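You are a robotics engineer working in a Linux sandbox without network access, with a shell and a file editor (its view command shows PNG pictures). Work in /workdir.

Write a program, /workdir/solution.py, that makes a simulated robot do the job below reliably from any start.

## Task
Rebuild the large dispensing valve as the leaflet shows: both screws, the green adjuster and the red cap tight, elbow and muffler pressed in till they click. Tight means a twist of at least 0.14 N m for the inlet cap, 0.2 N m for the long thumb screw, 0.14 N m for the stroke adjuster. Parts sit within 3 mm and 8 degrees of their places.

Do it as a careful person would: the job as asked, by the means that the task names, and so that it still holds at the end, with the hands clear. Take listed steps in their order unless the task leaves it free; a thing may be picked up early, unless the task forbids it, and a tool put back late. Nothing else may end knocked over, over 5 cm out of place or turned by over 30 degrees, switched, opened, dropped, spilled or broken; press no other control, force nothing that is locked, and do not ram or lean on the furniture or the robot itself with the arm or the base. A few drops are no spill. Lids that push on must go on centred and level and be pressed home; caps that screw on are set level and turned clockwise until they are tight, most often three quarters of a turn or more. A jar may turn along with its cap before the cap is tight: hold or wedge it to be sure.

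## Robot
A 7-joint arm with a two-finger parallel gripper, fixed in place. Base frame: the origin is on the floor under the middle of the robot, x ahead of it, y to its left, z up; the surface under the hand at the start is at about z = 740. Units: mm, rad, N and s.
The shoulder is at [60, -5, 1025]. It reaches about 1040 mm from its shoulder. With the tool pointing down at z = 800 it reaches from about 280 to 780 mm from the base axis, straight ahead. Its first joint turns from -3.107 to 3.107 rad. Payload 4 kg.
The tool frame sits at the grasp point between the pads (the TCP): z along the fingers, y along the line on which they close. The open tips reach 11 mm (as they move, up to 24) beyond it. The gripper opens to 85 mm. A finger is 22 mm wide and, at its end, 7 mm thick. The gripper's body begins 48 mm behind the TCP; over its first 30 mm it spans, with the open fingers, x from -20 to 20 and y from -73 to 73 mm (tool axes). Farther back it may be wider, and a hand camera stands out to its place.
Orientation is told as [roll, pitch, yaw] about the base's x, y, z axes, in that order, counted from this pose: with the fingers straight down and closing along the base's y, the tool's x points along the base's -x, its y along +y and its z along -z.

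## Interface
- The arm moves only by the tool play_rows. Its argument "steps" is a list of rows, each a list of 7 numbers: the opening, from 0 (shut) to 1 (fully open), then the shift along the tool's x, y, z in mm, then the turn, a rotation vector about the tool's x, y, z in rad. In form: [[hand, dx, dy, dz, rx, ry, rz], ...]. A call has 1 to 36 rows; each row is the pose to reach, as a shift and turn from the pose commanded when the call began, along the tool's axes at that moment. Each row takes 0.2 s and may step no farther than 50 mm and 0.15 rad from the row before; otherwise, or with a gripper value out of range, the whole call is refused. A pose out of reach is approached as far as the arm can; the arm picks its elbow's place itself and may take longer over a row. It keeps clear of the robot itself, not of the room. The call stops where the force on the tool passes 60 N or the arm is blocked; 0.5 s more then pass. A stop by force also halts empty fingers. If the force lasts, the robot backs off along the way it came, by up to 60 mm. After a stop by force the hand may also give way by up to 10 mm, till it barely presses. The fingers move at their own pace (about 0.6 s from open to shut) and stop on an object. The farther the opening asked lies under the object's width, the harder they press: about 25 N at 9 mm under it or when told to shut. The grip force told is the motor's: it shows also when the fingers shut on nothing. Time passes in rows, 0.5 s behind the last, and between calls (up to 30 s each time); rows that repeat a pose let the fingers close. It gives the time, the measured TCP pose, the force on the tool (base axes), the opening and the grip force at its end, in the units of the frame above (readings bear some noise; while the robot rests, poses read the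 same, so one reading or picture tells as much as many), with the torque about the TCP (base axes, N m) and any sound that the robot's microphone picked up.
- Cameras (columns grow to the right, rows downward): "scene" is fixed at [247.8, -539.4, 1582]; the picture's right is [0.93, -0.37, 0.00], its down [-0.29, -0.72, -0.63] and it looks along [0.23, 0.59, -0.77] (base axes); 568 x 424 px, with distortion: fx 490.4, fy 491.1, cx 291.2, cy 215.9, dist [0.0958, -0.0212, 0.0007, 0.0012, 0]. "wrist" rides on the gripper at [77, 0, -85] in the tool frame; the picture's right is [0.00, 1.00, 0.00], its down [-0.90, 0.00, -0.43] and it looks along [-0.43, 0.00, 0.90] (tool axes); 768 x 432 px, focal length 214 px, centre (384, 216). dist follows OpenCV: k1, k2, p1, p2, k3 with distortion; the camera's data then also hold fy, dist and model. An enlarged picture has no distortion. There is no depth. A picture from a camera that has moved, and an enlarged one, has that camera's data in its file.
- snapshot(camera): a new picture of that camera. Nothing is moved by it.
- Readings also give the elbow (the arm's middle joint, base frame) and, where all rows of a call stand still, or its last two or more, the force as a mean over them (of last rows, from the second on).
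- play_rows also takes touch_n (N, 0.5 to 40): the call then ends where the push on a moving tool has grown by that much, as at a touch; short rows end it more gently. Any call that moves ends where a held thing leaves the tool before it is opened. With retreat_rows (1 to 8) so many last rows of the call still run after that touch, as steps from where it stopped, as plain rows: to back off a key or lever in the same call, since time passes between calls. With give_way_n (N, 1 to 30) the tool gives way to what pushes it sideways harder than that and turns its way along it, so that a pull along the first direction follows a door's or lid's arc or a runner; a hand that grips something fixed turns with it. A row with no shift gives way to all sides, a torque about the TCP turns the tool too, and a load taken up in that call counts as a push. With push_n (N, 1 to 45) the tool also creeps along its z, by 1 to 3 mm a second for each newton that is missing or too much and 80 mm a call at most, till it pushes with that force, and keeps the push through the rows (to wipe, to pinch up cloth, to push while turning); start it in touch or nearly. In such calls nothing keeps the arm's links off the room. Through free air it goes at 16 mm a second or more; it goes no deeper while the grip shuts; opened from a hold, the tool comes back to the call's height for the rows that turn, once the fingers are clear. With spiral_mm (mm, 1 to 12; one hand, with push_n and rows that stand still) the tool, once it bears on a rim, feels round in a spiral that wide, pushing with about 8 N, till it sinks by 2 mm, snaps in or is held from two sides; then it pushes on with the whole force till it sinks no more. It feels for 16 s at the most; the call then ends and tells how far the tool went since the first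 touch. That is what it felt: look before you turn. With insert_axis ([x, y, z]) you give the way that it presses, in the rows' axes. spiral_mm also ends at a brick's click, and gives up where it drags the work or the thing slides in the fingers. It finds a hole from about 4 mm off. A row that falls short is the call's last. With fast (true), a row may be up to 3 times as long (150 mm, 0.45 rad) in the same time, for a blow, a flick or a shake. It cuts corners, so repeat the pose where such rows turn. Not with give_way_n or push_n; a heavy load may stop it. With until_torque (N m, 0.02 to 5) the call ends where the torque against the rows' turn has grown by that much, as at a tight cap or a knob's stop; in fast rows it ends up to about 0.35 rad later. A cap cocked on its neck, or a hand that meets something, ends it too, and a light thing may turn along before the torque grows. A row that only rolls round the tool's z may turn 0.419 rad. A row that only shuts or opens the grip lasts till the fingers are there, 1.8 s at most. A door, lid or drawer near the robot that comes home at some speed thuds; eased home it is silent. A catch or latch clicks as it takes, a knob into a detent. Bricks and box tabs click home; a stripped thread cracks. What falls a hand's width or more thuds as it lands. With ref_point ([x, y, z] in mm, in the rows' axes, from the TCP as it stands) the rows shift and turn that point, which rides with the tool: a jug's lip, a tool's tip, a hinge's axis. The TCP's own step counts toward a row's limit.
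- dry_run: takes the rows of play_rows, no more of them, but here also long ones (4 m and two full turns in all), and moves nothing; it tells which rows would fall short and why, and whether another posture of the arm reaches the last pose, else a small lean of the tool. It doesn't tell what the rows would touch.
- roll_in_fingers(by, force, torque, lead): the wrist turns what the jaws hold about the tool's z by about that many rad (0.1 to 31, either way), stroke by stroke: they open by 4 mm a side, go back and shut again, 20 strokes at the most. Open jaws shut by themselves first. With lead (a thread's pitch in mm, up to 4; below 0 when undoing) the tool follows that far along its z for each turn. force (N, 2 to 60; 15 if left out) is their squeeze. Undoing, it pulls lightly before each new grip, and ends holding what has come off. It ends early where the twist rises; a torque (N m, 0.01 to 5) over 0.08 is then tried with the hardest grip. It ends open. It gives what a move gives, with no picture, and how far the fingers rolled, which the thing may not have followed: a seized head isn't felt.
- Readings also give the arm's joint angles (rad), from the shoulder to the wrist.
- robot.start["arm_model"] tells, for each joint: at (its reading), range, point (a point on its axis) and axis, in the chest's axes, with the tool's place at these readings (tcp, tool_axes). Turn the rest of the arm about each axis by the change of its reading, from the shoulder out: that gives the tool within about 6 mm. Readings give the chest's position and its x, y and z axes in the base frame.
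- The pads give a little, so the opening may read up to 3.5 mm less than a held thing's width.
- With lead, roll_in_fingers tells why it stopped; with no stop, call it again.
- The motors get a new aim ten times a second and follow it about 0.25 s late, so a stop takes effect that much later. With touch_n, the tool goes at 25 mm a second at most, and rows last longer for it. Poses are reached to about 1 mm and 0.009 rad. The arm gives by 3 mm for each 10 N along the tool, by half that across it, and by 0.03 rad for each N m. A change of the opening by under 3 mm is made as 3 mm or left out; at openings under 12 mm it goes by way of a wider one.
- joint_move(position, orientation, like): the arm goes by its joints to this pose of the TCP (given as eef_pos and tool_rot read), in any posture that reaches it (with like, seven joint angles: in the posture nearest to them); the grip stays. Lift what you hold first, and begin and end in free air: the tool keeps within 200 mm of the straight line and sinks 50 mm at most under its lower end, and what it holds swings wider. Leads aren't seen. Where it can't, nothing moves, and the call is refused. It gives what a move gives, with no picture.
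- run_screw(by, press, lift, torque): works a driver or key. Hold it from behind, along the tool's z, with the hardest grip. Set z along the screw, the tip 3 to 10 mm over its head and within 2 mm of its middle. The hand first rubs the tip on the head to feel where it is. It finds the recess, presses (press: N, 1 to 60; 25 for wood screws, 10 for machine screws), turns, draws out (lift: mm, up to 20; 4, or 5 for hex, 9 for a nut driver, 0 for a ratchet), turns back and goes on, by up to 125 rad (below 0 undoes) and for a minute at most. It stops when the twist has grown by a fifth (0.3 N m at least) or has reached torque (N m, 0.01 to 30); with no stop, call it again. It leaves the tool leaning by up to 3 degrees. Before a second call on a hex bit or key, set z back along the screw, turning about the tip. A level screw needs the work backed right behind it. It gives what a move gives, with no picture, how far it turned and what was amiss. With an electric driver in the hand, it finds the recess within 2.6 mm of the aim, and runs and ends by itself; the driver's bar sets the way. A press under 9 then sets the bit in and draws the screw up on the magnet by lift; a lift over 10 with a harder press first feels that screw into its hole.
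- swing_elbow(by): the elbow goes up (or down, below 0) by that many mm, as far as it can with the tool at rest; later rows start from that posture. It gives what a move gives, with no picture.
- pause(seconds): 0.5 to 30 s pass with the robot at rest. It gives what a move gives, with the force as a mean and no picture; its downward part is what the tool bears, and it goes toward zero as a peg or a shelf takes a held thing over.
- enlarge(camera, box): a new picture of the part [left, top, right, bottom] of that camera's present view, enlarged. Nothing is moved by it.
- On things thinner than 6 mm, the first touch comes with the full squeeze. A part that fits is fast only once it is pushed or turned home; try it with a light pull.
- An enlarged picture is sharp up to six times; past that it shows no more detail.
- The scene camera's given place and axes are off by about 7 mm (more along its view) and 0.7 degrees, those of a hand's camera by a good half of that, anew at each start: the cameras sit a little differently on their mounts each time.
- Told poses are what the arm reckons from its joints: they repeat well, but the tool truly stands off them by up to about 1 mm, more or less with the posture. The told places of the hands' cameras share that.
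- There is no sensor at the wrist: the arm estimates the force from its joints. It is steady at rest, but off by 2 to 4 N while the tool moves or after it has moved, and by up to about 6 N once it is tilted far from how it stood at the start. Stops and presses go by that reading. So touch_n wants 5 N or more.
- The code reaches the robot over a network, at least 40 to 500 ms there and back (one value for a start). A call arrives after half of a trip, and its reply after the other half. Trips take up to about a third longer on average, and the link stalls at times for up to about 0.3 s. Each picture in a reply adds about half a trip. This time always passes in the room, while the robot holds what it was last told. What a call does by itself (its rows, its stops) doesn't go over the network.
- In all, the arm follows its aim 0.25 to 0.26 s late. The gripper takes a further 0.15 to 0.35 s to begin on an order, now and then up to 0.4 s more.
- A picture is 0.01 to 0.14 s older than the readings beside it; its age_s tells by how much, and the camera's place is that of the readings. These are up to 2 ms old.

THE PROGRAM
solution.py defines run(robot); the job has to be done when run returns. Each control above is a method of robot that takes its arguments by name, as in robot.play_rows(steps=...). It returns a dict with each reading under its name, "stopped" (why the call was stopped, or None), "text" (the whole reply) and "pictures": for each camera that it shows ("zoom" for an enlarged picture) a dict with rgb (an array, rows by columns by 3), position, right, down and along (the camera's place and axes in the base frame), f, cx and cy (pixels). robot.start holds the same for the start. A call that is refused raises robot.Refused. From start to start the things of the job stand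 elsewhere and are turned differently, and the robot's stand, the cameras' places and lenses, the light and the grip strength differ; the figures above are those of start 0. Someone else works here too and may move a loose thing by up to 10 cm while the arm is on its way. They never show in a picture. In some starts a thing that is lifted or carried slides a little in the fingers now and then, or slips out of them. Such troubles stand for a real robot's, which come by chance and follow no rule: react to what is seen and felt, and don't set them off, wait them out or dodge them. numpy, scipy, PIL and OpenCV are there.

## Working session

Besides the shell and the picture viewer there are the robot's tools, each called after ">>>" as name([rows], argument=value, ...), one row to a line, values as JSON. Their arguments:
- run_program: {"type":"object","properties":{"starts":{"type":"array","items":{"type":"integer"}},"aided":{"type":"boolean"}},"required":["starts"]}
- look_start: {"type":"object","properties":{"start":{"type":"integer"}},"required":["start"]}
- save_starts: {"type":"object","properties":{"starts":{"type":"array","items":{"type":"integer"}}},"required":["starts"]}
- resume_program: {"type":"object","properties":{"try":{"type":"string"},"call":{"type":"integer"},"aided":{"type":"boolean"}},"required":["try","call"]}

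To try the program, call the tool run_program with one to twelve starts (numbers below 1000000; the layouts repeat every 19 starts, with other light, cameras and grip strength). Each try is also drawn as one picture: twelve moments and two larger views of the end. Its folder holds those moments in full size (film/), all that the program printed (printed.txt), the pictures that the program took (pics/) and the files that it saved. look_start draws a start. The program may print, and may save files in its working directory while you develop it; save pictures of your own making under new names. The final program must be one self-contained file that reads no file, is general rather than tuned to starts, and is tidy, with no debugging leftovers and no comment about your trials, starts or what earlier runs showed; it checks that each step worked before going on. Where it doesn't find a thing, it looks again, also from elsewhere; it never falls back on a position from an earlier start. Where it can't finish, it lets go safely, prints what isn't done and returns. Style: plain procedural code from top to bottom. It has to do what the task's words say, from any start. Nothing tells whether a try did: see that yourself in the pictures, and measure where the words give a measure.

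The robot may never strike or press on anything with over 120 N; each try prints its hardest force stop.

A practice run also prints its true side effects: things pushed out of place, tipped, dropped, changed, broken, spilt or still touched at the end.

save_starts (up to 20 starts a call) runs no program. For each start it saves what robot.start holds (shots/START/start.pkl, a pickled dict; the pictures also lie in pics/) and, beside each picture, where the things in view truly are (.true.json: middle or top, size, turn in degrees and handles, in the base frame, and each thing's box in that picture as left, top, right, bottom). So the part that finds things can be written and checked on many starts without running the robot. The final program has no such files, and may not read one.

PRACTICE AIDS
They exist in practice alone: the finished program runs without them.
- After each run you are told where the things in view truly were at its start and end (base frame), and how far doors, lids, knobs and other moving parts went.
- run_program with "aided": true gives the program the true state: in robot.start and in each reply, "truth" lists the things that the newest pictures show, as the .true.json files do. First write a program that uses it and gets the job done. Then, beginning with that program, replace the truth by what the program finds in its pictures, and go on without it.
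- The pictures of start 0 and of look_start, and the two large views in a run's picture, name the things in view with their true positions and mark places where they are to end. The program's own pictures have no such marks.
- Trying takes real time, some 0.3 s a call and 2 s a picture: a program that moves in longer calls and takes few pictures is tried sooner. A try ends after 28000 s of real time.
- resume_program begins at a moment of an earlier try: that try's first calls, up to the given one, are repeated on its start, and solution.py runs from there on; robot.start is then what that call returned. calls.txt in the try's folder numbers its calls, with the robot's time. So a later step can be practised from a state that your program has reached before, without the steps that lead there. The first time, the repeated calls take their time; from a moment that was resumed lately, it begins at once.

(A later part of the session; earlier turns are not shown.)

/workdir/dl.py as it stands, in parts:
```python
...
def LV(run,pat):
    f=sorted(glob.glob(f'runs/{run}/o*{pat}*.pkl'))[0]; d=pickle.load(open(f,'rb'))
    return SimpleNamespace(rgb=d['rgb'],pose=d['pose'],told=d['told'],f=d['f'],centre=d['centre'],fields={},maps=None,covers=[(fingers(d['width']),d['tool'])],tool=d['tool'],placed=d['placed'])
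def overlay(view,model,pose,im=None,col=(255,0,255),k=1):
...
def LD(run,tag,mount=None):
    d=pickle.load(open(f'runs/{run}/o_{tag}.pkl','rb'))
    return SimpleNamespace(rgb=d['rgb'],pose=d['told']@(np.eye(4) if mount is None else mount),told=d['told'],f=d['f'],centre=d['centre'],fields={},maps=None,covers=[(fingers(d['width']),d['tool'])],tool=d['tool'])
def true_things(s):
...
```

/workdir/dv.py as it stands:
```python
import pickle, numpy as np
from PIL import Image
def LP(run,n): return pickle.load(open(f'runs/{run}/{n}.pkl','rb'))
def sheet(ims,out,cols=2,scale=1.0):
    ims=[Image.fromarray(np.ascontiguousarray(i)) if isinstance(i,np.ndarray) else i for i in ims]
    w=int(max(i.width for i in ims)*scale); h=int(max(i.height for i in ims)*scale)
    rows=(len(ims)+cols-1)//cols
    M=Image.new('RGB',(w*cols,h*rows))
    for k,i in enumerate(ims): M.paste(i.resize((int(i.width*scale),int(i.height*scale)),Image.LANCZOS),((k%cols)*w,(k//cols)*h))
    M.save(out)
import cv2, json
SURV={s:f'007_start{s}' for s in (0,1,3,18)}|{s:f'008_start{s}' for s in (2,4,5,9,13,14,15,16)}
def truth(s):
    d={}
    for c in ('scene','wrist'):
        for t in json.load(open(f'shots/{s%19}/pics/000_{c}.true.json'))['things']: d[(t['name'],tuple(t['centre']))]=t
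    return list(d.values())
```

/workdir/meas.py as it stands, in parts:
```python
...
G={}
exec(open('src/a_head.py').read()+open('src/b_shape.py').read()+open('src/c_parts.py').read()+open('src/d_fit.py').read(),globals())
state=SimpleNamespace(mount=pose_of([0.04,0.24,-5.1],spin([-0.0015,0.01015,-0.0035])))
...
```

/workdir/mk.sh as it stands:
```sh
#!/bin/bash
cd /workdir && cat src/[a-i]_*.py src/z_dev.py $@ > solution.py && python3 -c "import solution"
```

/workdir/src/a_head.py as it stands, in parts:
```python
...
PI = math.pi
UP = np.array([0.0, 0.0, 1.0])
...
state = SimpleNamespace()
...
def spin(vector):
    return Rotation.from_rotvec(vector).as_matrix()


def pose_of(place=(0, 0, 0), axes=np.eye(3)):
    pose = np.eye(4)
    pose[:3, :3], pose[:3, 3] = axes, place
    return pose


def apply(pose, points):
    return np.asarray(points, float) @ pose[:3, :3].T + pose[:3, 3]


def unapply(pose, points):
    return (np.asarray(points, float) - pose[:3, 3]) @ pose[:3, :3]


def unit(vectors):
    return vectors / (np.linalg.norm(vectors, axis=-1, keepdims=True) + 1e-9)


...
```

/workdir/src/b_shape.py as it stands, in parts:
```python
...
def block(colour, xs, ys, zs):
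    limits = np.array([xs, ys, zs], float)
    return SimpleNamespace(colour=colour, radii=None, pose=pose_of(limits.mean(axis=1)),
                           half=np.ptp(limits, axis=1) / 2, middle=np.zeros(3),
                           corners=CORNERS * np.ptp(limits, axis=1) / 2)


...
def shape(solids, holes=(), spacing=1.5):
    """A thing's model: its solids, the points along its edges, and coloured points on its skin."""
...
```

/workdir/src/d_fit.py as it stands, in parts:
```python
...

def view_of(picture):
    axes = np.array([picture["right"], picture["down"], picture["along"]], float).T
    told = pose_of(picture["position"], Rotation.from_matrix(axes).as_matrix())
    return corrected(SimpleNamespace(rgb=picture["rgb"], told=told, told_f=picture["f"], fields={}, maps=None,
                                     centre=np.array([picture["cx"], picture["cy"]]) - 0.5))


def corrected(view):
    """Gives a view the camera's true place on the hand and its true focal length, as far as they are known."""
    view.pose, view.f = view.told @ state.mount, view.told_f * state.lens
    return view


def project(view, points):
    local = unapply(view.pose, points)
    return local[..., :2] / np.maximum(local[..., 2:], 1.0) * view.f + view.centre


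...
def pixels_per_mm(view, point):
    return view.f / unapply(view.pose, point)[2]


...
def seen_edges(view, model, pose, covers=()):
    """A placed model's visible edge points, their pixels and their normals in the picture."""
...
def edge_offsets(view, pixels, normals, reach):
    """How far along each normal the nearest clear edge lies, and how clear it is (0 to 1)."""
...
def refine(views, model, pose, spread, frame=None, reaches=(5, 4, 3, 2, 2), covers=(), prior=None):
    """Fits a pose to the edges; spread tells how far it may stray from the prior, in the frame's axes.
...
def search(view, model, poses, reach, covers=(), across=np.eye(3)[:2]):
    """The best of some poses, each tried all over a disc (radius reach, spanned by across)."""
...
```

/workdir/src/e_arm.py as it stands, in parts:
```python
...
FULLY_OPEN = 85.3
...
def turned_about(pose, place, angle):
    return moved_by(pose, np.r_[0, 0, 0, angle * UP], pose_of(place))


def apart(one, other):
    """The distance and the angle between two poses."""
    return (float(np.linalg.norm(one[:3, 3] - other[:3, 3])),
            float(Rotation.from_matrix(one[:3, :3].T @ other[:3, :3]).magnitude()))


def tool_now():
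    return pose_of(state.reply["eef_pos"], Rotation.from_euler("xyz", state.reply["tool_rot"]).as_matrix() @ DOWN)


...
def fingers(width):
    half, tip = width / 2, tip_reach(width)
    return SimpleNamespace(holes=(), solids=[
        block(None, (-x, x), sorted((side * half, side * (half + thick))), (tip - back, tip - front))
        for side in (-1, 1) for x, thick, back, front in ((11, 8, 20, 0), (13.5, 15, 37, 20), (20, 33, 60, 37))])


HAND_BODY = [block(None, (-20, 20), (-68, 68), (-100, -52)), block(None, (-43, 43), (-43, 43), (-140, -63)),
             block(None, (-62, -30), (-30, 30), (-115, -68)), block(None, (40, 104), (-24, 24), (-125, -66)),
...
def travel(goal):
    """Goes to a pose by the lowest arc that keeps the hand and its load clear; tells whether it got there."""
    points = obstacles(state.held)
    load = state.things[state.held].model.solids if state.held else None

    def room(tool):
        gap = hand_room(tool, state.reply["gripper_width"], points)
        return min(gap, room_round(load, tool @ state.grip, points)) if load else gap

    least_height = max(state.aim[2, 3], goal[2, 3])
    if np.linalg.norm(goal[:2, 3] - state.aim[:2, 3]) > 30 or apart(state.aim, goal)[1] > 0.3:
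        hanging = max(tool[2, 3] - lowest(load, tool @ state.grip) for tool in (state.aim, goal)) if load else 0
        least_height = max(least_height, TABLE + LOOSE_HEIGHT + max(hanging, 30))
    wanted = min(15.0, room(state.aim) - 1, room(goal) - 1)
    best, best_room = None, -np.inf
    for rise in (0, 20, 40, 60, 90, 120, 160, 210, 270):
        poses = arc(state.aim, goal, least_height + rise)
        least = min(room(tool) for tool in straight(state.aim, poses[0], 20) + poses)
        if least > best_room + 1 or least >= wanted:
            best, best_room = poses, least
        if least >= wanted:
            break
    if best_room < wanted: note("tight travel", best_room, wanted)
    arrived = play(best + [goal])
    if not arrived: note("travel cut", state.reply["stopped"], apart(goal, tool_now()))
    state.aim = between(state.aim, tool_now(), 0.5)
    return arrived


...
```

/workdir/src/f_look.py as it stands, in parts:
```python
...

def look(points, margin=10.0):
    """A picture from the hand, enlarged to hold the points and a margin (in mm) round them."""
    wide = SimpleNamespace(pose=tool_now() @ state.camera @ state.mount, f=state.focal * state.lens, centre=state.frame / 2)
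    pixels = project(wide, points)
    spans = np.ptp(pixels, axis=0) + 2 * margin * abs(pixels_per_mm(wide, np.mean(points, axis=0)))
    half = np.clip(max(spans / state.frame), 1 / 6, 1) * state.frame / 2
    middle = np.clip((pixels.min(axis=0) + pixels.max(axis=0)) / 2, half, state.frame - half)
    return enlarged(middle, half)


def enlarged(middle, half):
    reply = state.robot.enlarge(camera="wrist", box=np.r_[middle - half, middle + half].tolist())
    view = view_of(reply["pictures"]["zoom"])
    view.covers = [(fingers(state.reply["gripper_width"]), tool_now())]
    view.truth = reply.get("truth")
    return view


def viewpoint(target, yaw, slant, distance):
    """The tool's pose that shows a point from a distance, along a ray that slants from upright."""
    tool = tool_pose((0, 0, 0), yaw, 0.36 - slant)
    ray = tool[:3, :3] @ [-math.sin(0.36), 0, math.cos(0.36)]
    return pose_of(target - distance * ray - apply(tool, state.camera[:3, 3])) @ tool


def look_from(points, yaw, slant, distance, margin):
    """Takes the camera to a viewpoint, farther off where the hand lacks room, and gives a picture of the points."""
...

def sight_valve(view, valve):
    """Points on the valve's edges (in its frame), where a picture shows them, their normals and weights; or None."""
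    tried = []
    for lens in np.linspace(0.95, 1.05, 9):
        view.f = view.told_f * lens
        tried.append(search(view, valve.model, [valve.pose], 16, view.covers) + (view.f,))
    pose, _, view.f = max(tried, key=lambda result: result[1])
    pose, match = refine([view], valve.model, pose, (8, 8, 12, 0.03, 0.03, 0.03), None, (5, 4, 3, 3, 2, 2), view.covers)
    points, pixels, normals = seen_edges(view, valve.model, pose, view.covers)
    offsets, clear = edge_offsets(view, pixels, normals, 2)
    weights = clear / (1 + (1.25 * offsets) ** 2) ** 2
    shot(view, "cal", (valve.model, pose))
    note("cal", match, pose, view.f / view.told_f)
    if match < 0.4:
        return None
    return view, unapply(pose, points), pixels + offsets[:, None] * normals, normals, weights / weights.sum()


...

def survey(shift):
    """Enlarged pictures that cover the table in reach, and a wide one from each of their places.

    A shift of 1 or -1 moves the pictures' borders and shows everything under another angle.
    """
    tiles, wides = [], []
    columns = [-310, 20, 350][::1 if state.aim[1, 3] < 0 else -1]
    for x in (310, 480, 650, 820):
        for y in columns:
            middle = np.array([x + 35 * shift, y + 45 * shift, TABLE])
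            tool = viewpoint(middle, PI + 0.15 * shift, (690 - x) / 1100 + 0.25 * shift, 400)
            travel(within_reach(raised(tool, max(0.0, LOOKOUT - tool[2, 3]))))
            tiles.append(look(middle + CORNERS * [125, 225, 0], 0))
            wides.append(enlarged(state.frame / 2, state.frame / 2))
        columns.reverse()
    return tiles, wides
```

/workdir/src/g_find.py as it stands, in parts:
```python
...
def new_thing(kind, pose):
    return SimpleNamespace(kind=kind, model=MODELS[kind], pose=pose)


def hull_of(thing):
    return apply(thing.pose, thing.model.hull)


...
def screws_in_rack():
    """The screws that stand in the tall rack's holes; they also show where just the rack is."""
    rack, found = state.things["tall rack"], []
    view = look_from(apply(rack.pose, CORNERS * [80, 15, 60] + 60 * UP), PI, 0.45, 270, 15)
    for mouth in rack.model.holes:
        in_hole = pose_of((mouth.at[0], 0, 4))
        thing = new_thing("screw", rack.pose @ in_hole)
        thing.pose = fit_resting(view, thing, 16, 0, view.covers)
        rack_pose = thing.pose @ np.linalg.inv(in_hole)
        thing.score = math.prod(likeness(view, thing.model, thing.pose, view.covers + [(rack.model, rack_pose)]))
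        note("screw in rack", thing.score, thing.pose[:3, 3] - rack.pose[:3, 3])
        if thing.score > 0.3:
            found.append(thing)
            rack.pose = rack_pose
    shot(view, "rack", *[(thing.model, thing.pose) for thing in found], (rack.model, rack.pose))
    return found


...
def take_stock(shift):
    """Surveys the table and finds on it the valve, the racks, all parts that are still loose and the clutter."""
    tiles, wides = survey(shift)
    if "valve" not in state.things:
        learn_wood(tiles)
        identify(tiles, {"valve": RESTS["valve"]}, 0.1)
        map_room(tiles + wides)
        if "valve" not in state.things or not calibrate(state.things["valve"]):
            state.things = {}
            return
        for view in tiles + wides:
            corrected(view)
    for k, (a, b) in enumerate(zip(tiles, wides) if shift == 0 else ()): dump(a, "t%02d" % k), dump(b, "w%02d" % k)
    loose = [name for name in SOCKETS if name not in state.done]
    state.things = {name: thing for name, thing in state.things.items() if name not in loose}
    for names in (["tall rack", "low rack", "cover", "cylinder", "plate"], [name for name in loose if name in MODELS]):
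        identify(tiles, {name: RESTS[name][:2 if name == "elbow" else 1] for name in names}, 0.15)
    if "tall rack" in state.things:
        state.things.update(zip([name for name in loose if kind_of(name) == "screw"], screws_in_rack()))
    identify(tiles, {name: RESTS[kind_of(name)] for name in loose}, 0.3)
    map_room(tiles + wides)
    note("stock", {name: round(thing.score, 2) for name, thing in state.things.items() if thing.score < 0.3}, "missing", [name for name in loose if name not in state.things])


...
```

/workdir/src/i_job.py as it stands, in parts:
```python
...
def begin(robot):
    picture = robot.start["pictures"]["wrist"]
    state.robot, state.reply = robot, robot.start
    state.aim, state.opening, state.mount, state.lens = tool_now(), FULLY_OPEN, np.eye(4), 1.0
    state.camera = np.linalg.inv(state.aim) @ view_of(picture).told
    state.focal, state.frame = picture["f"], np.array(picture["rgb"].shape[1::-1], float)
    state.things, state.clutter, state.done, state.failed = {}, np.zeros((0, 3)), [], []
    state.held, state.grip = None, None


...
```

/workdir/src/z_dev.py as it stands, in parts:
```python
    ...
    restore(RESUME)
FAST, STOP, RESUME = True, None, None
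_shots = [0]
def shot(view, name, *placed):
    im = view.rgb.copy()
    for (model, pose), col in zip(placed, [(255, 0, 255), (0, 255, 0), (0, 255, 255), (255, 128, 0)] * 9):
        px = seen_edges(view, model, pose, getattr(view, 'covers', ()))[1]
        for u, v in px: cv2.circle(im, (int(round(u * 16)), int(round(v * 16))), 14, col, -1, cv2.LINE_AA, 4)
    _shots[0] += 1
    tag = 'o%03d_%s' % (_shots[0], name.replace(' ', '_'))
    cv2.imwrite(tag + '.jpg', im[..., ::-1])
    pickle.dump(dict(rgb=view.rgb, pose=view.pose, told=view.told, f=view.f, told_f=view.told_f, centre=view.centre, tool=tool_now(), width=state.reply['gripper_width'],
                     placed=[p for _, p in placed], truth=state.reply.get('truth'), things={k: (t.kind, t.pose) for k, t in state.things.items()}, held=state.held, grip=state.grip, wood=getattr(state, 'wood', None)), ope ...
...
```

```bash
cd /workdir; python3 - <<'EOF'
import re
def sub(path, old, new):
    s=open(path).read(); assert s.count(old)==1, (path, old[:50], s.count(old)); open(path,'w').write(s.replace(old,new))
s=open('src/d_fit.py').read()
a=s.index('def view_of'); b=s.index('def project')
open('src/d_fit.py','w').write(s[:a]+s[b:])
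s=open('src/f_look.py').read()
a=s.index('def look(points'); b=s.index('def viewpoint')
s=s[:a]+'''def look(points, margin=10.0):
    """A picture from the hand, enlarged to hold the points and a margin (in mm) round them."""
    wide = SimpleNamespace(pose=tool_now() @ state.camera, f=state.focal, centre=state.frame / 2)
    pixels = project(wide, points)
    spans = np.ptp(pixels, axis=0) + 2 * margin * abs(pixels_per_mm(wide, np.mean(points, axis=0)))
    half = np.clip(max(spans / state.frame), 1 / 6, 1) * state.frame / 2
    middle = np.clip((pixels.min(axis=0) + pixels.max(axis=0)) / 2, half, state.frame - half)
    return enlarged(middle, half)


def enlarged(middle, half):
    reply = state.robot.enlarge(camera="wrist", box=np.r_[middle - half, middle + half].tolist())
    picture, tool = reply["pictures"]["zoom"], tool_now()
    if np.linalg.norm(np.array(picture["position"]) - [0, 0, 1.1] - apply(tool, [76.8, 0, -84.55])) > 0.5: note("CAMERA MOVED", np.array(picture["position"]) - apply(tool, [76.8, 0, -84.55]), "eef_pos" in reply)
    return SimpleNamespace(rgb=picture["rgb"], f=picture["f"], centre=np.array([picture["cx"], picture["cy"]]) - 0.5,
                           tool=tool, pose=tool @ state.camera, fields={}, maps=None,
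                           truth=reply.get("truth"),
                           covers=[(fingers(state.reply["gripper_width"]), tool)])


'''+s[b:]
a=s.index('def sight_valve'); b=s.index('def survey')
s=s[:a]+'''def sighting(view, model, pose, spread, covers):
    """A model's edge points (in its frame) with the pixels that show them, after a free fit to a picture."""
    for _ in range(2):
        pose, match = refine([view], model, pose, spread, None, (4, 3, 2, 2), covers)
    points, pixels, normals = seen_edges(view, model, pose, covers)
    offsets, clear = edge_offsets(view, pixels, normals, 2)
    weights = clear / (1 + (1.25 * offsets) ** 2) ** 2
    if covers: shot(view, "cal", (model, pose))
    note("cal", match, pose)
    return SimpleNamespace(view=view, match=match, points=unapply(pose, points), normals=normals,
                           pixels=pixels + offsets[:, None] * normals,
                           weights=np.sqrt(weights / (weights.sum() + 1e-9)) / pixels_per_mm(view, pose[:3, 3]))


def misses_in(sight, pose):
    """How far a sighting's points miss their edges, with the model at a pose and the camera as it is now reckoned."""
    sight.view.pose = sight.view.tool @ state.camera
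    return ((project(sight.view, apply(pose, sight.points)) - sight.pixels) * sight.normals).sum(axis=1) * sight.weights


def calibrate(valve, wides):
    """Finds the valve's place, and the camera's on the hand, from all round the valve and from the open fingers."""
    of_valve, of_pads, told, rough = [], [], state.camera, valve.pose
    for quarters, slant, distance in ((1, 0.6, 300), (1, 0.1, 180), (2, 0.1, 330), (2, 0.55, 210), (3, 0.6, 300), (3, 0.1, 180)):
        view = look_from(hull_of(valve), quarters * PI / 2, slant, distance, 10)
        ray = unit(rough[:3, 3] - view.pose[:3, 3])
        pose = search(view, valve.model, [pose_of(depth * ray) @ rough for depth in range(-15, 16, 5)], 18, view.covers)[0]
        of_valve.append(sighting(view, valve.model, pose, (8, 8, 12, 0.03, 0.03, 0.03), view.covers))
    of_valve = [sight for sight in of_valve if sight.match > 0.4]
    if len(of_valve) < 4:
        return False

    def misfit(x):
        state.camera = told @ pose_of(x[:3], spin(x[3:6]))
        valve.pose = turned_about(pose_of(x[6:9]) @ rough, rough[:3, 3], x[9])
        return np.concatenate([x / [4, 4, 8, 0.01, 0.01, 0.01, 20, 20, 0.2, 0.1]]
                              + [4.5 * misses_in(sight, valve.pose) for sight in of_valve]
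                              + [9 * misses_in(sight, sight.view.tool) for sight in of_pads])

    misfit(optimize.least_squares(misfit, np.zeros(10), x_scale="jac").x)
    note("mount", np.linalg.inv(told) @ state.camera, "valve", valve.pose, len(of_valve))
    for view in wides:
        view.pose = view.tool @ state.camera
        of_pads.append(sighting(view, OPEN_PADS, view.tool, (2, 2, 2, 0.004, 0.004, 0.004), ()))
    of_pads = sorted(of_pads, key=lambda sight: -sight.match)[:4]
    misfit(optimize.least_squares(misfit, np.zeros(10), x_scale="jac").x)
    note("mount", np.linalg.inv(told) @ state.camera, "valve", valve.pose, np.array([np.linalg.norm(misses_in(s, valve.pose)) for s in of_valve] + [np.linalg.norm(misses_in(s, s.view.tool)) for s in of_pads]))
    return True


'''+s[b:]
open('src/f_look.py','w').write(s)
sub('src/e_arm.py','HAND_BODY = [','OPEN_PADS = shape([block(None, (-11.4, 11.4), sorted((43.1 * side, 49 * side)), (-26.2, 11.15)) for side in (-1, 1)])\nHAND_BODY = [')
sub('src/g_find.py','not calibrate(state.things["valve"]):','not calibrate(state.things["valve"], wides):')
sub('src/g_find.py','            corrected(view)\n','            view.pose = view.tool @ state.camera\n')
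sub('src/g_find.py','if thing.score > 0.3:\n            found','if thing.score > 0.15:\n            found')
sub('src/i_job.py','''    state.aim, state.opening, state.mount, state.lens = tool_now(), FULLY_OPEN, np.eye(4), 1.0
    state.camera = np.linalg.inv(state.aim) @ view_of(picture).told
''','''    state.aim, state.opening = tool_now(), FULLY_OPEN
    axes = Rotation.from_matrix(np.transpose([picture["right"], picture["down"], picture["along"]])).as_matrix()
    state.camera = np.linalg.inv(state.aim) @ pose_of(picture["position"], axes)
''')
s=open('src/z_dev.py').read()
s=s.replace("told=view.told, f=view.f, told_f=view.told_f,","f=view.f,").replace("FAST, STOP, RESUME = True, None, None","FAST, STOP, RESUME = True, 'strainer', None").replace("'LOST', ","'CAMERA', 'LOST', ")
open('src/z_dev.py','w').write(s)
s=open('dl.py').read()
s=s.replace("told=d['told'],","").replace("pose=d['told']@(np.eye(4) if mount is None else mount),","pose=d['pose'],")
open('dl.py','w').write(s)
EOF
grep -n "told\|mount\|lens" src/[a-i]*.py | cut -c1-160; ./mk.sh; python3 - <<'EOF'
import os; os.chdir('/workdir')
exec(open('dl.py').read())
# offline check of calibrate on a saved run
import time
REL=pose_of([76.8,0.03,-84.55],spin([-0.3487,-0.3487,1.5417]))
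from t_cal import told_f
for run in ['022_start32','022_start38']:
    state.camera=REL; vs=[]
    for f in sorted(glob.glob(f'runs/{run}/o*_cal.pkl')):
        d=pickle.load(open(f,'rb')); v=LV(run,f.split('/')[-1][1:-4]); v.f=d['told_f']; v.pose=v.tool@REL; vs.append(v)
    ws=[LD(run,'w%02d'%k) for k in range(12)]
    for w in ws: w.f=214.2
    it=iter(vs); look_from=lambda *a: next(it); shot=lambda *a:None
    note=lambda *a: print(*map(_fmt,a))
    valve=new_thing('valve',pose_of(np.r_[vs[0].placed[0][:2,3]+[3,-4],812],spin(PI/2*UP)))
    t=time.time(); print(calibrate(valve,ws),time.time()-t)
EOF
```

```text
src/f_look.py:66:    of_valve, of_pads, told, rough = [], [], state.camera, valve.pose
src/f_look.py:77:        state.camera = told @ pose_of(x[:3], spin(x[3:6]))
src/f_look.py:84:    note("mount", np.linalg.inv(told) @ state.camera, "valve", valve.pose, len(of_valve))
src/f_look.py:90:    note("mount", np.linalg.inv(told) @ state.camera, "valve", valve.pose, np.array([np.linalg.norm(misses_in(s, valve.pose)) for s in of_valveTraceback (most recent call last):
  File "<stdin>", line 10, in <module>
KeyError: 'told_f'
```

```bash
cd /workdir; cat > t_cal6.py <<'EOF'
from dl import *
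import time
REL=pose_of([76.8,0.03,-84.55],spin([-0.3487,-0.3487,1.5417]))
def told_f(run,v,told):
    J=[json.load(open(f)) for f in sorted(glob.glob(f'runs/{run}/pics/*zoom.json'))]
    return min(J,key=lambda j:np.abs(np.array(j['position'])-told[:3,3]).sum()+abs(j['cx']-.5-v.centre[0])+abs(j['cy']-.5-v.centre[1])+abs(j['f']/v.f-1))['f']
G=calibrate.__globals__
for run in ['022_start32','022_start38']:
    state.camera=REL; vs=[]
    for f in sorted(glob.glob(f'runs/{run}/o*_cal.pkl')):
        d=pickle.load(open(f,'rb')); v=LV(run,f.split('/')[-1][1:-4]); v.f=told_f(run,v,d['told']); v.pose=v.tool@REL; vs.append(v)
    ws=[LD(run,'w%02d'%k) for k in range(12)]
    for w in ws: w.f=214.2
    it=iter(vs); G['look_from']=lambda *a: next(it); G['shot']=lambda *a:None
    G['note']=lambda *a: print(*map(G['_fmt'],a))
    valve=new_thing('valve',pose_of(np.r_[vs[0].placed[0][:2,3]+[3,-4],812],spin(PI/2*UP)))
    t=time.time(); print(calibrate(valve,ws),time.time()-t)
EOF
python3 t_cal6.py
```

```text
cal 0.74 <[622.12, 75.03, 820.63] [0.0042, -0.0103, 1.5686]>
cal 0.70 <[621.49, 79.21, 821.83] [-0.0008, -0.0073, 1.5706]>
cal 0.43 <[617.33, 85.64, 817.97] [0.0033, 0.0029, 1.5719]>
cal 0.36 <[620.68, 84.84, 816.35] [-0.0001, -0.005, 1.5692]>
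cal 0.64 <[612.66, 85.93, 820.76] [0.0019, 0.0069, 1.5686]>
cal 0.42 <[612.66, 82.16, 822.52] [-0.0101, 0.0005, 1.5716]>
mount <[3.7, 0.66, 9.84] [0.0068, 0.004, 0.0015]> valve <[617.33, 80.71, 812.01] [0.0, 0.0, 1.5703]> 5
cal 0.57 <[370.22, 349.93, 1035.78] [-3.1403, -0.0017, -0.0192]>
cal 0.61 <[368.92, 19.91, 1036.17] [-3.1381, 0.0011, -0.0221]>
cal 0.59 <[370.0, -309.9, 1035.77] [-3.1398, 0.0006, -0.0222]>
cal 0.58 <[494.83, -309.61, 1036.73] [3.1281, 0.0015, 0.261]>
cal 0.62 <[493.6, 19.93, 1036.22] [3.1279, 0.0021, 0.2681]>
cal 0.56 <[494.39, 350.26, 1035.6] [3.1288, 0.0024, 0.265]>
cal 0.61 <[619.37, 349.92, 1036.1] [-3.0983, 0.0025, -0.5077]>
cal 0.61 <[618.27, 19.63, 1036.02] [-3.0955, 0.0019, -0.5093]>
cal 0.60 <[618.37, -310.08, 1035.82] [-3.1001, 0.0023, -0.5079]>
cal 0.59 <[744.45, -309.97, 1036.5] [-3.0501, 0.0017, -0.7437]>
cal 0.61 <[742.57, 20.33, 1035.21] [3.052, -0.0031, 0.7443]>
cal 0.61 <[743.07, 350.44, 1034.0] [3.0526, -0.0002, 0.7412]>
mount <[3.17, 0.55, 10.6] [0.007, 0.0058, 0.0019]> valve <[617.39, 80.68, 811.95] [0.0, 0.0, 1.5709]> [0.15, 0.19, 0.44, 0.23, 0.45, 0.15, 0.16, 0.16, 0.16]
True 3.8181753158569336
cal 0.51 <[517.85, -12.05, 805.55] [0.0047, -0.008, 1.5785]>
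cal 0.61 <[519.13, -17.09, 807.44] [0.0052, 0.0035, 1.5748]>
cal 0.65 <[514.59, -21.47, 805.01] [-0.0006, 0.0079, 1.574]>
cal 0.43 <[510.15, -20.31, 803.76] [-0.0022, -0.0098, 1.5721]>
cal 0.64 <[520.3, -27.0, 808.59] [-0.006, -0.0055, 1.579]>
cal 0.71 <[518.61, -24.51, 806.23] [-0.0109, -0.0026, 1.5737]>
mount <[1.78, -2.3, -7.16] [0.0022, -0.01, 0.0041]> valve <[518.76, -20.47, 811.99] [0.0, 0.0, 1.5682]> 6
cal 0.61 <[369.47, 349.69, 1035.74] [-3.1386, -0.0032, -0.0254]>
cal 0.65 <[368.89, 18.92, 1035.93] [-3.1408, -0.0002, -0.0284]>
cal 0.59 <[368.58, -310.08, 1036.46] [3.1409, 0.0035, 0.0253]>
cal 0.61 <[493.71, -310.08, 1036.37] [3.127, -0.007, 0.2588]>
cal 0.65 <[494.22, 19.56, 1035.64] [3.1273, -0.0073, 0.2617]>
cal 0.60 <[493.89, 349.78, 1035.76] [3.1275, -0.0046, 0.2586]>
cal 0.63 <[618.75, 349.57, 1035.23] [-3.0986, -0.0027, -0.5047]>
cal 0.65 <[617.51, 19.94, 1036.06] [-3.0989, -0.0016, -0.5081]>
cal 0.63 <[618.76, -309.86, 1036.2] [-3.0982, -0.0018, -0.5051]>
cal 0.64 <[743.86, -310.46, 1035.49] [3.0503, 0.0032, 0.7465]>
cal 0.65 <[744.24, 20.25, 1035.83] [3.0497, -0.0018, 0.7462]>
cal 0.65 <[744.63, 350.07, 1035.96] [3.0498, -0.0001, 0.7461]>
mount <[1.35, -2.34, -6.64] [0.0023, -0.0086, 0.0037]> valve <[518.76, -20.47, 811.95] [0.0, 0.0, 1.5691]> [0.37, 0.43, 0.24, 0.68, 0.3, 0.29, 0.19, 0.2, 0.18, 0.19]
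True 4.040559530258179
```

```bash
cd /workdir; python3 - <<'EOF'
s=open('src/f_look.py').read()
a=s.index('def sighting'); b=s.index('def survey')
s=s[:a]+'''def sighting(view, model, pose, covers=()):
    """A model's edge points (in its frame) with the pixels that show them, after a free fit to a picture."""
    for _ in range(2):
        pose, match = refine([view], model, pose, (4, 4, 6, 0.015, 0.015, 0.015), None, (4, 3, 2, 2), covers)
    points, pixels, normals = seen_edges(view, model, pose, covers)
    offsets, clear = edge_offsets(view, pixels, normals, 2)
    weights = clear / (1 + (1.25 * offsets) ** 2) ** 2
    return SimpleNamespace(view=view, match=match, points=unapply(pose, points), normals=normals,
                           pixels=pixels + offsets[:, None] * normals,
                           weights=np.sqrt(weights / (weights.sum() + 1e-9)) / pixels_per_mm(view, pose[:3, 3]))


def misses_in(sight, pose):
    """How far a sighting's points miss their edges, with the model at a pose and the camera as it is now reckoned."""
    sight.view.pose = sight.view.tool @ state.camera
    return ((project(sight.view, apply(pose, sight.points)) - sight.pixels) * sight.normals).sum(axis=1) * sight.weights


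def calibrate(valve, wides):
    """Finds the valve's place, and the camera's on the hand, from all round the valve and from the open fingers."""
    views, of_valve, of_pads, told, rough = [], [], [], state.camera, valve.pose
    for quarters, slant, distance in ((1, 0.6, 300), (1, 0.1, 180), (2, 0.1, 330), (2, 0.55, 210), (3, 0.6, 300), (3, 0.1, 180)):
        view = look_from(hull_of(valve), quarters * PI / 2, slant, distance, 10)
        ray = unit(rough[:3, 3] - view.pose[:3, 3])
        pose = search(view, valve.model, [pose_of(depth * ray) @ rough for depth in range(-15, 16, 3)], 18, view.covers)[0]
        of_valve.append(sighting(view, valve.model, pose, view.covers))
        views.append(view)

    def misfit(x):
        state.camera = told @ pose_of(x[:3], spin(x[3:6]))
        valve.pose = turned_about(pose_of(x[6:9]) @ rough, rough[:3, 3], x[9])
        return np.concatenate([x / [4, 4, 8, 0.01, 0.01, 0.01, 20, 20, 0.2, 0.1]]
                              + [4.5 * misses_in(sight, valve.pose) for sight in of_valve if sight.match > 0.4]
                              + [5 * misses_in(sight, sight.view.tool) for sight in of_pads if sight.match > 0.4])

    for last in (False, False, True):
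        misfit(optimize.least_squares(misfit, np.zeros(10), x_scale="jac").x)
        note("mount", np.linalg.inv(told) @ state.camera, "valve", valve.pose, np.array([s.match for s in of_valve]), np.array([np.linalg.norm(misses_in(s, valve.pose)) for s in of_valve] + [np.linalg.norm(misses_in(s, s.view.tool)) for s in of_pads[:2]]))
        for view in views + wides:
            view.pose = view.tool @ state.camera
        if not last:
            of_valve = [sighting(view, valve.model, valve.pose, view.covers) for view in views]
            of_pads = [sighting(view, OPEN_PADS, view.tool) for view in wides]
    for view in views: shot(view, "cal", (valve.model, valve.pose))
    return sum(sight.match > 0.4 for sight in of_valve) >= 4


'''+s[b:]
open('src/f_look.py','w').write(s)
EOF
sed -i "s/for run in \['022_start32','022_start38'\]/for run in ['022_start32','022_start38','022_start22','022_start24','022_start29','022_start33']/" t_cal6.py; ./mk.sh; python3 t_cal6.py
```

```text
mount <[3.5, 1.13, 9.68] [0.0083, 0.0046, -0.0001]> valve <[617.45, 80.64, 812.0] [0.0, 0.0, 1.5723]> [0.74, 0.71, 0.55, 0.45, 0.64, 0.46] [0.18, 0.2, 0.25, 0.53, 0.25, 0.55]
mount <[3.08, 0.5, 10.62] [0.0063, 0.006, 0.001]> valve <[617.57, 80.75, 811.9] [0.0, 0.0, 1.5717]> [0.74, 0.7, 0.7, 0.63, 0.66, 0.67] [0.18, 0.16, 0.14, 0.26, 0.28, 0.19, 0.18, 0.16]
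mount <[3.05, 0.48, 10.64] [0.0062, 0.0061, 0.0007]> valve <[617.58, 80.75, 811.9] [0.0, 0.0, 1.572]> [0.74, 0.7, 0.71, 0.63, 0.66, 0.67] [0.18, 0.16, 0.13, 0.26, 0.28, 0.19, 0.19, 0.16]
True 7.479215621948242
mount <[1.82, -2.83, -7.13] [0.0008, -0.0102, 0.0029]> valve <[518.79, -20.42, 811.91] [0.0, 0.0, 1.5692]> [0.72, 0.5, 0.55, 0.46, 0.64, 0.71] [0.37, 0.45, 0.31, 0.49, 0.26, 0.22]
mount <[1.42, -2.41, -6.61] [0.002, -0.009, 0.0039]> valve <[518.73, -20.45, 811.98] [0.0, 0.0, 1.5685]> [0.72, 0.69, 0.72, 0.63, 0.64, 0.71] [0.31, 0.31, 0.18, 0.33, 0.3, 0.33, 0.22, 0.2]
mount <[1.43, -2.42, -6.6] [0.0019, -0.0091, 0.004]> valve <[518.73, -20.42, 811.99] [0.0, 0.0, 1.5684]> [0.72, 0.69, 0.72, 0.63, 0.64, 0.71] [0.31, 0.31, 0.17, 0.32, 0.29, 0.31, 0.22, 0.2]
True 7.538508653640747
mount <[-1.48, -0.24, 1.14] [0.0031, -0.006, -0.002]> valve <[468.03, -19.2, 812.05] [0.0, 0.0, 1.5746]> [0.69, 0.68, 0.63, 0.57, 0.65, 0.67] [0.22, 0.2, 0.19, 0.21, 0.23, 0.21]
mount <[-1.57, -0.01, 1.41] [0.0039, -0.0058, -0.0004]> valve <[468.0, -19.21, 812.06] [0.0, 0.0, 1.5734]> [0.7, 0.68, 0.71, 0.6, 0.64, 0.67] [0.23, 0.15, 0.2, 0.27, 0.22, 0.21, 0.18, 0.18]
mount <[-1.57, -0.01, 1.41] [0.0039, -0.0058, -0.0004]> valve <[467.99, -19.21, 812.07] [0.0, 0.0, 1.5733]> [0.7, 0.68, 0.71, 0.6, 0.64, 0.67] [0.23, 0.15, 0.2, 0.27, 0.22, 0.21, 0.18, 0.18]
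True 7.306392669677734
mount <[1.42, -0.78, -5.63] [-0.002, -0.0026, 0.0034]> valve <[518.12, -19.85, 812.0] [0.0, 0.0, 1.5708]> [0.71, 0.66, 0.66, 0.43, 0.66, 0.68] [0.24, 0.24, 0.2, 0.5, 0.25, 0.25]
mount <[1.18, -0.77, -4.88] [-0.0019, -0.002, 0.0037]> valve <[518.13, -19.87, 812.01] [0.0, 0.0, 1.571]> [0.71, 0.66, 0.7, 0.65, 0.66, 0.68] [0.2, 0.26, 0.21, 0.27, 0.27, 0.19, 0.2, 0.19]
mount <[1.17, -0.78, -4.88] [-0.0019, -0.0019, 0.0037]> valve <[518.14, -19.86, 812.02] [0.0, 0.0, 1.5711]> [0.71, 0.67, 0.7, 0.64, 0.66, 0.68] [0.2, 0.27, 0.21, 0.27, 0.27, 0.19, 0.2, 0.19]
True 7.585728883743286
mount <[-0.54, 0.74, -4.24] [0.0116, -0.012, -0.0016]> valve <[517.43, 30.04, 811.98] [0.0, 0.0, 1.5662]> [0.5, 0.63, 0.68, 0.54, 0.66, 0.7] [0.47, 0.4, 0.21, 0.18, 0.23, 0.17]
mount <[-0.63, 0.24, -3.92] [0.0099, -0.0113, -0.0079]> valve <[517.54, 30.03, 811.92] [0.0, 0.0, 1.5719]> [0.73, 0.68, 0.7, 0.63, 0.66, 0.7] [0.19, 0.23, 0.21, 0.22, 0.24, 0.16, 0.2, 0.18]
mount <[-0.58, 0.24, -3.91] [0.0099, -0.0116, -0.0077]> valve <[517.53, 30.01, 811.92] [0.0, 0.0, 1.5717]> [0.73, 0.68, 0.71, 0.63, 0.66, 0.7] [0.18, 0.23, 0.23, 0.22, 0.25, 0.17, 0.19, 0.18]
True 7.91501259803772
mount <[1.13, 2.29, -9.84] [-0.0017, -0.0012, -0.0031]> valve <[568.32, -19.31, 811.94] [0.0, 0.0, 1.5726]> [0.71, 0.67, 0.59, 0.5, 0.62, 0.68] [0.35, 0.15, 0.33, 0.37, 0.45, 0.23]
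mount <[1.34, 2.81, -10.13] [-0.0, -0.0017, -0.0038]> valve <[568.35, -19.51, 812.02] [0.0, 0.0, 1.5725]> [0.71, 0.67, 0.7, 0.61, 0.64, 0.69] [0.28, 0.29, 0.16, 0.29, 0.29, 0.23, 0.23, 0.21]
mount <[1.34, 2.82, -10.14] [0.0001, -0.0017, -0.0037]> valve <[568.35, -19.51, 812.02] [0.0, 0.0, 1.5725]> [0.71, 0.67, 0.68, 0.61, 0.64, 0.69] [0.28, 0.29, 0.15, 0.29, 0.3, 0.23, 0.22, 0.22]
True 7.748334169387817
```

```bash
cd /workdir; python3 - <<'EOF'
s=open('src/f_look.py').read()
a=s.index('    for last in (False, False, True):'); b=s.index('    for view in views: shot(view, "cal"')
s=s[:a]+'''    def settle():
        misfit(optimize.least_squares(misfit, np.zeros(10), x_scale="jac").x)
        note("mount", np.linalg.inv(told) @ state.camera, "valve", valve.pose, np.array([s.match for s in of_valve]), np.array([np.linalg.norm(misses_in(s, valve.pose)) for s in of_valve] + [np.linalg.norm(misses_in(s, s.view.tool)) for s in of_pads[:2]]))
        for view in views + wides:
            view.pose = view.tool @ state.camera

    settle()
    of_valve = [sighting(view, valve.model, valve.pose, view.covers) for view in views]
    of_pads = [sighting(view, OPEN_PADS, view.tool) for view in wides]
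    settle()
'''+s[b:]
open('src/f_look.py','w').write(s)
s=open('src/e_arm.py').read()
s=s.replace('note("travel cut", state.reply["stopped"], apart(goal, tool_now()))','note("travel cut", state.reply["stopped"], apart(goal, tool_now()), state.reply["text"])')
open('src/e_arm.py','w').write(s)
EOF
./mk.sh
```

```text
(no output)
```

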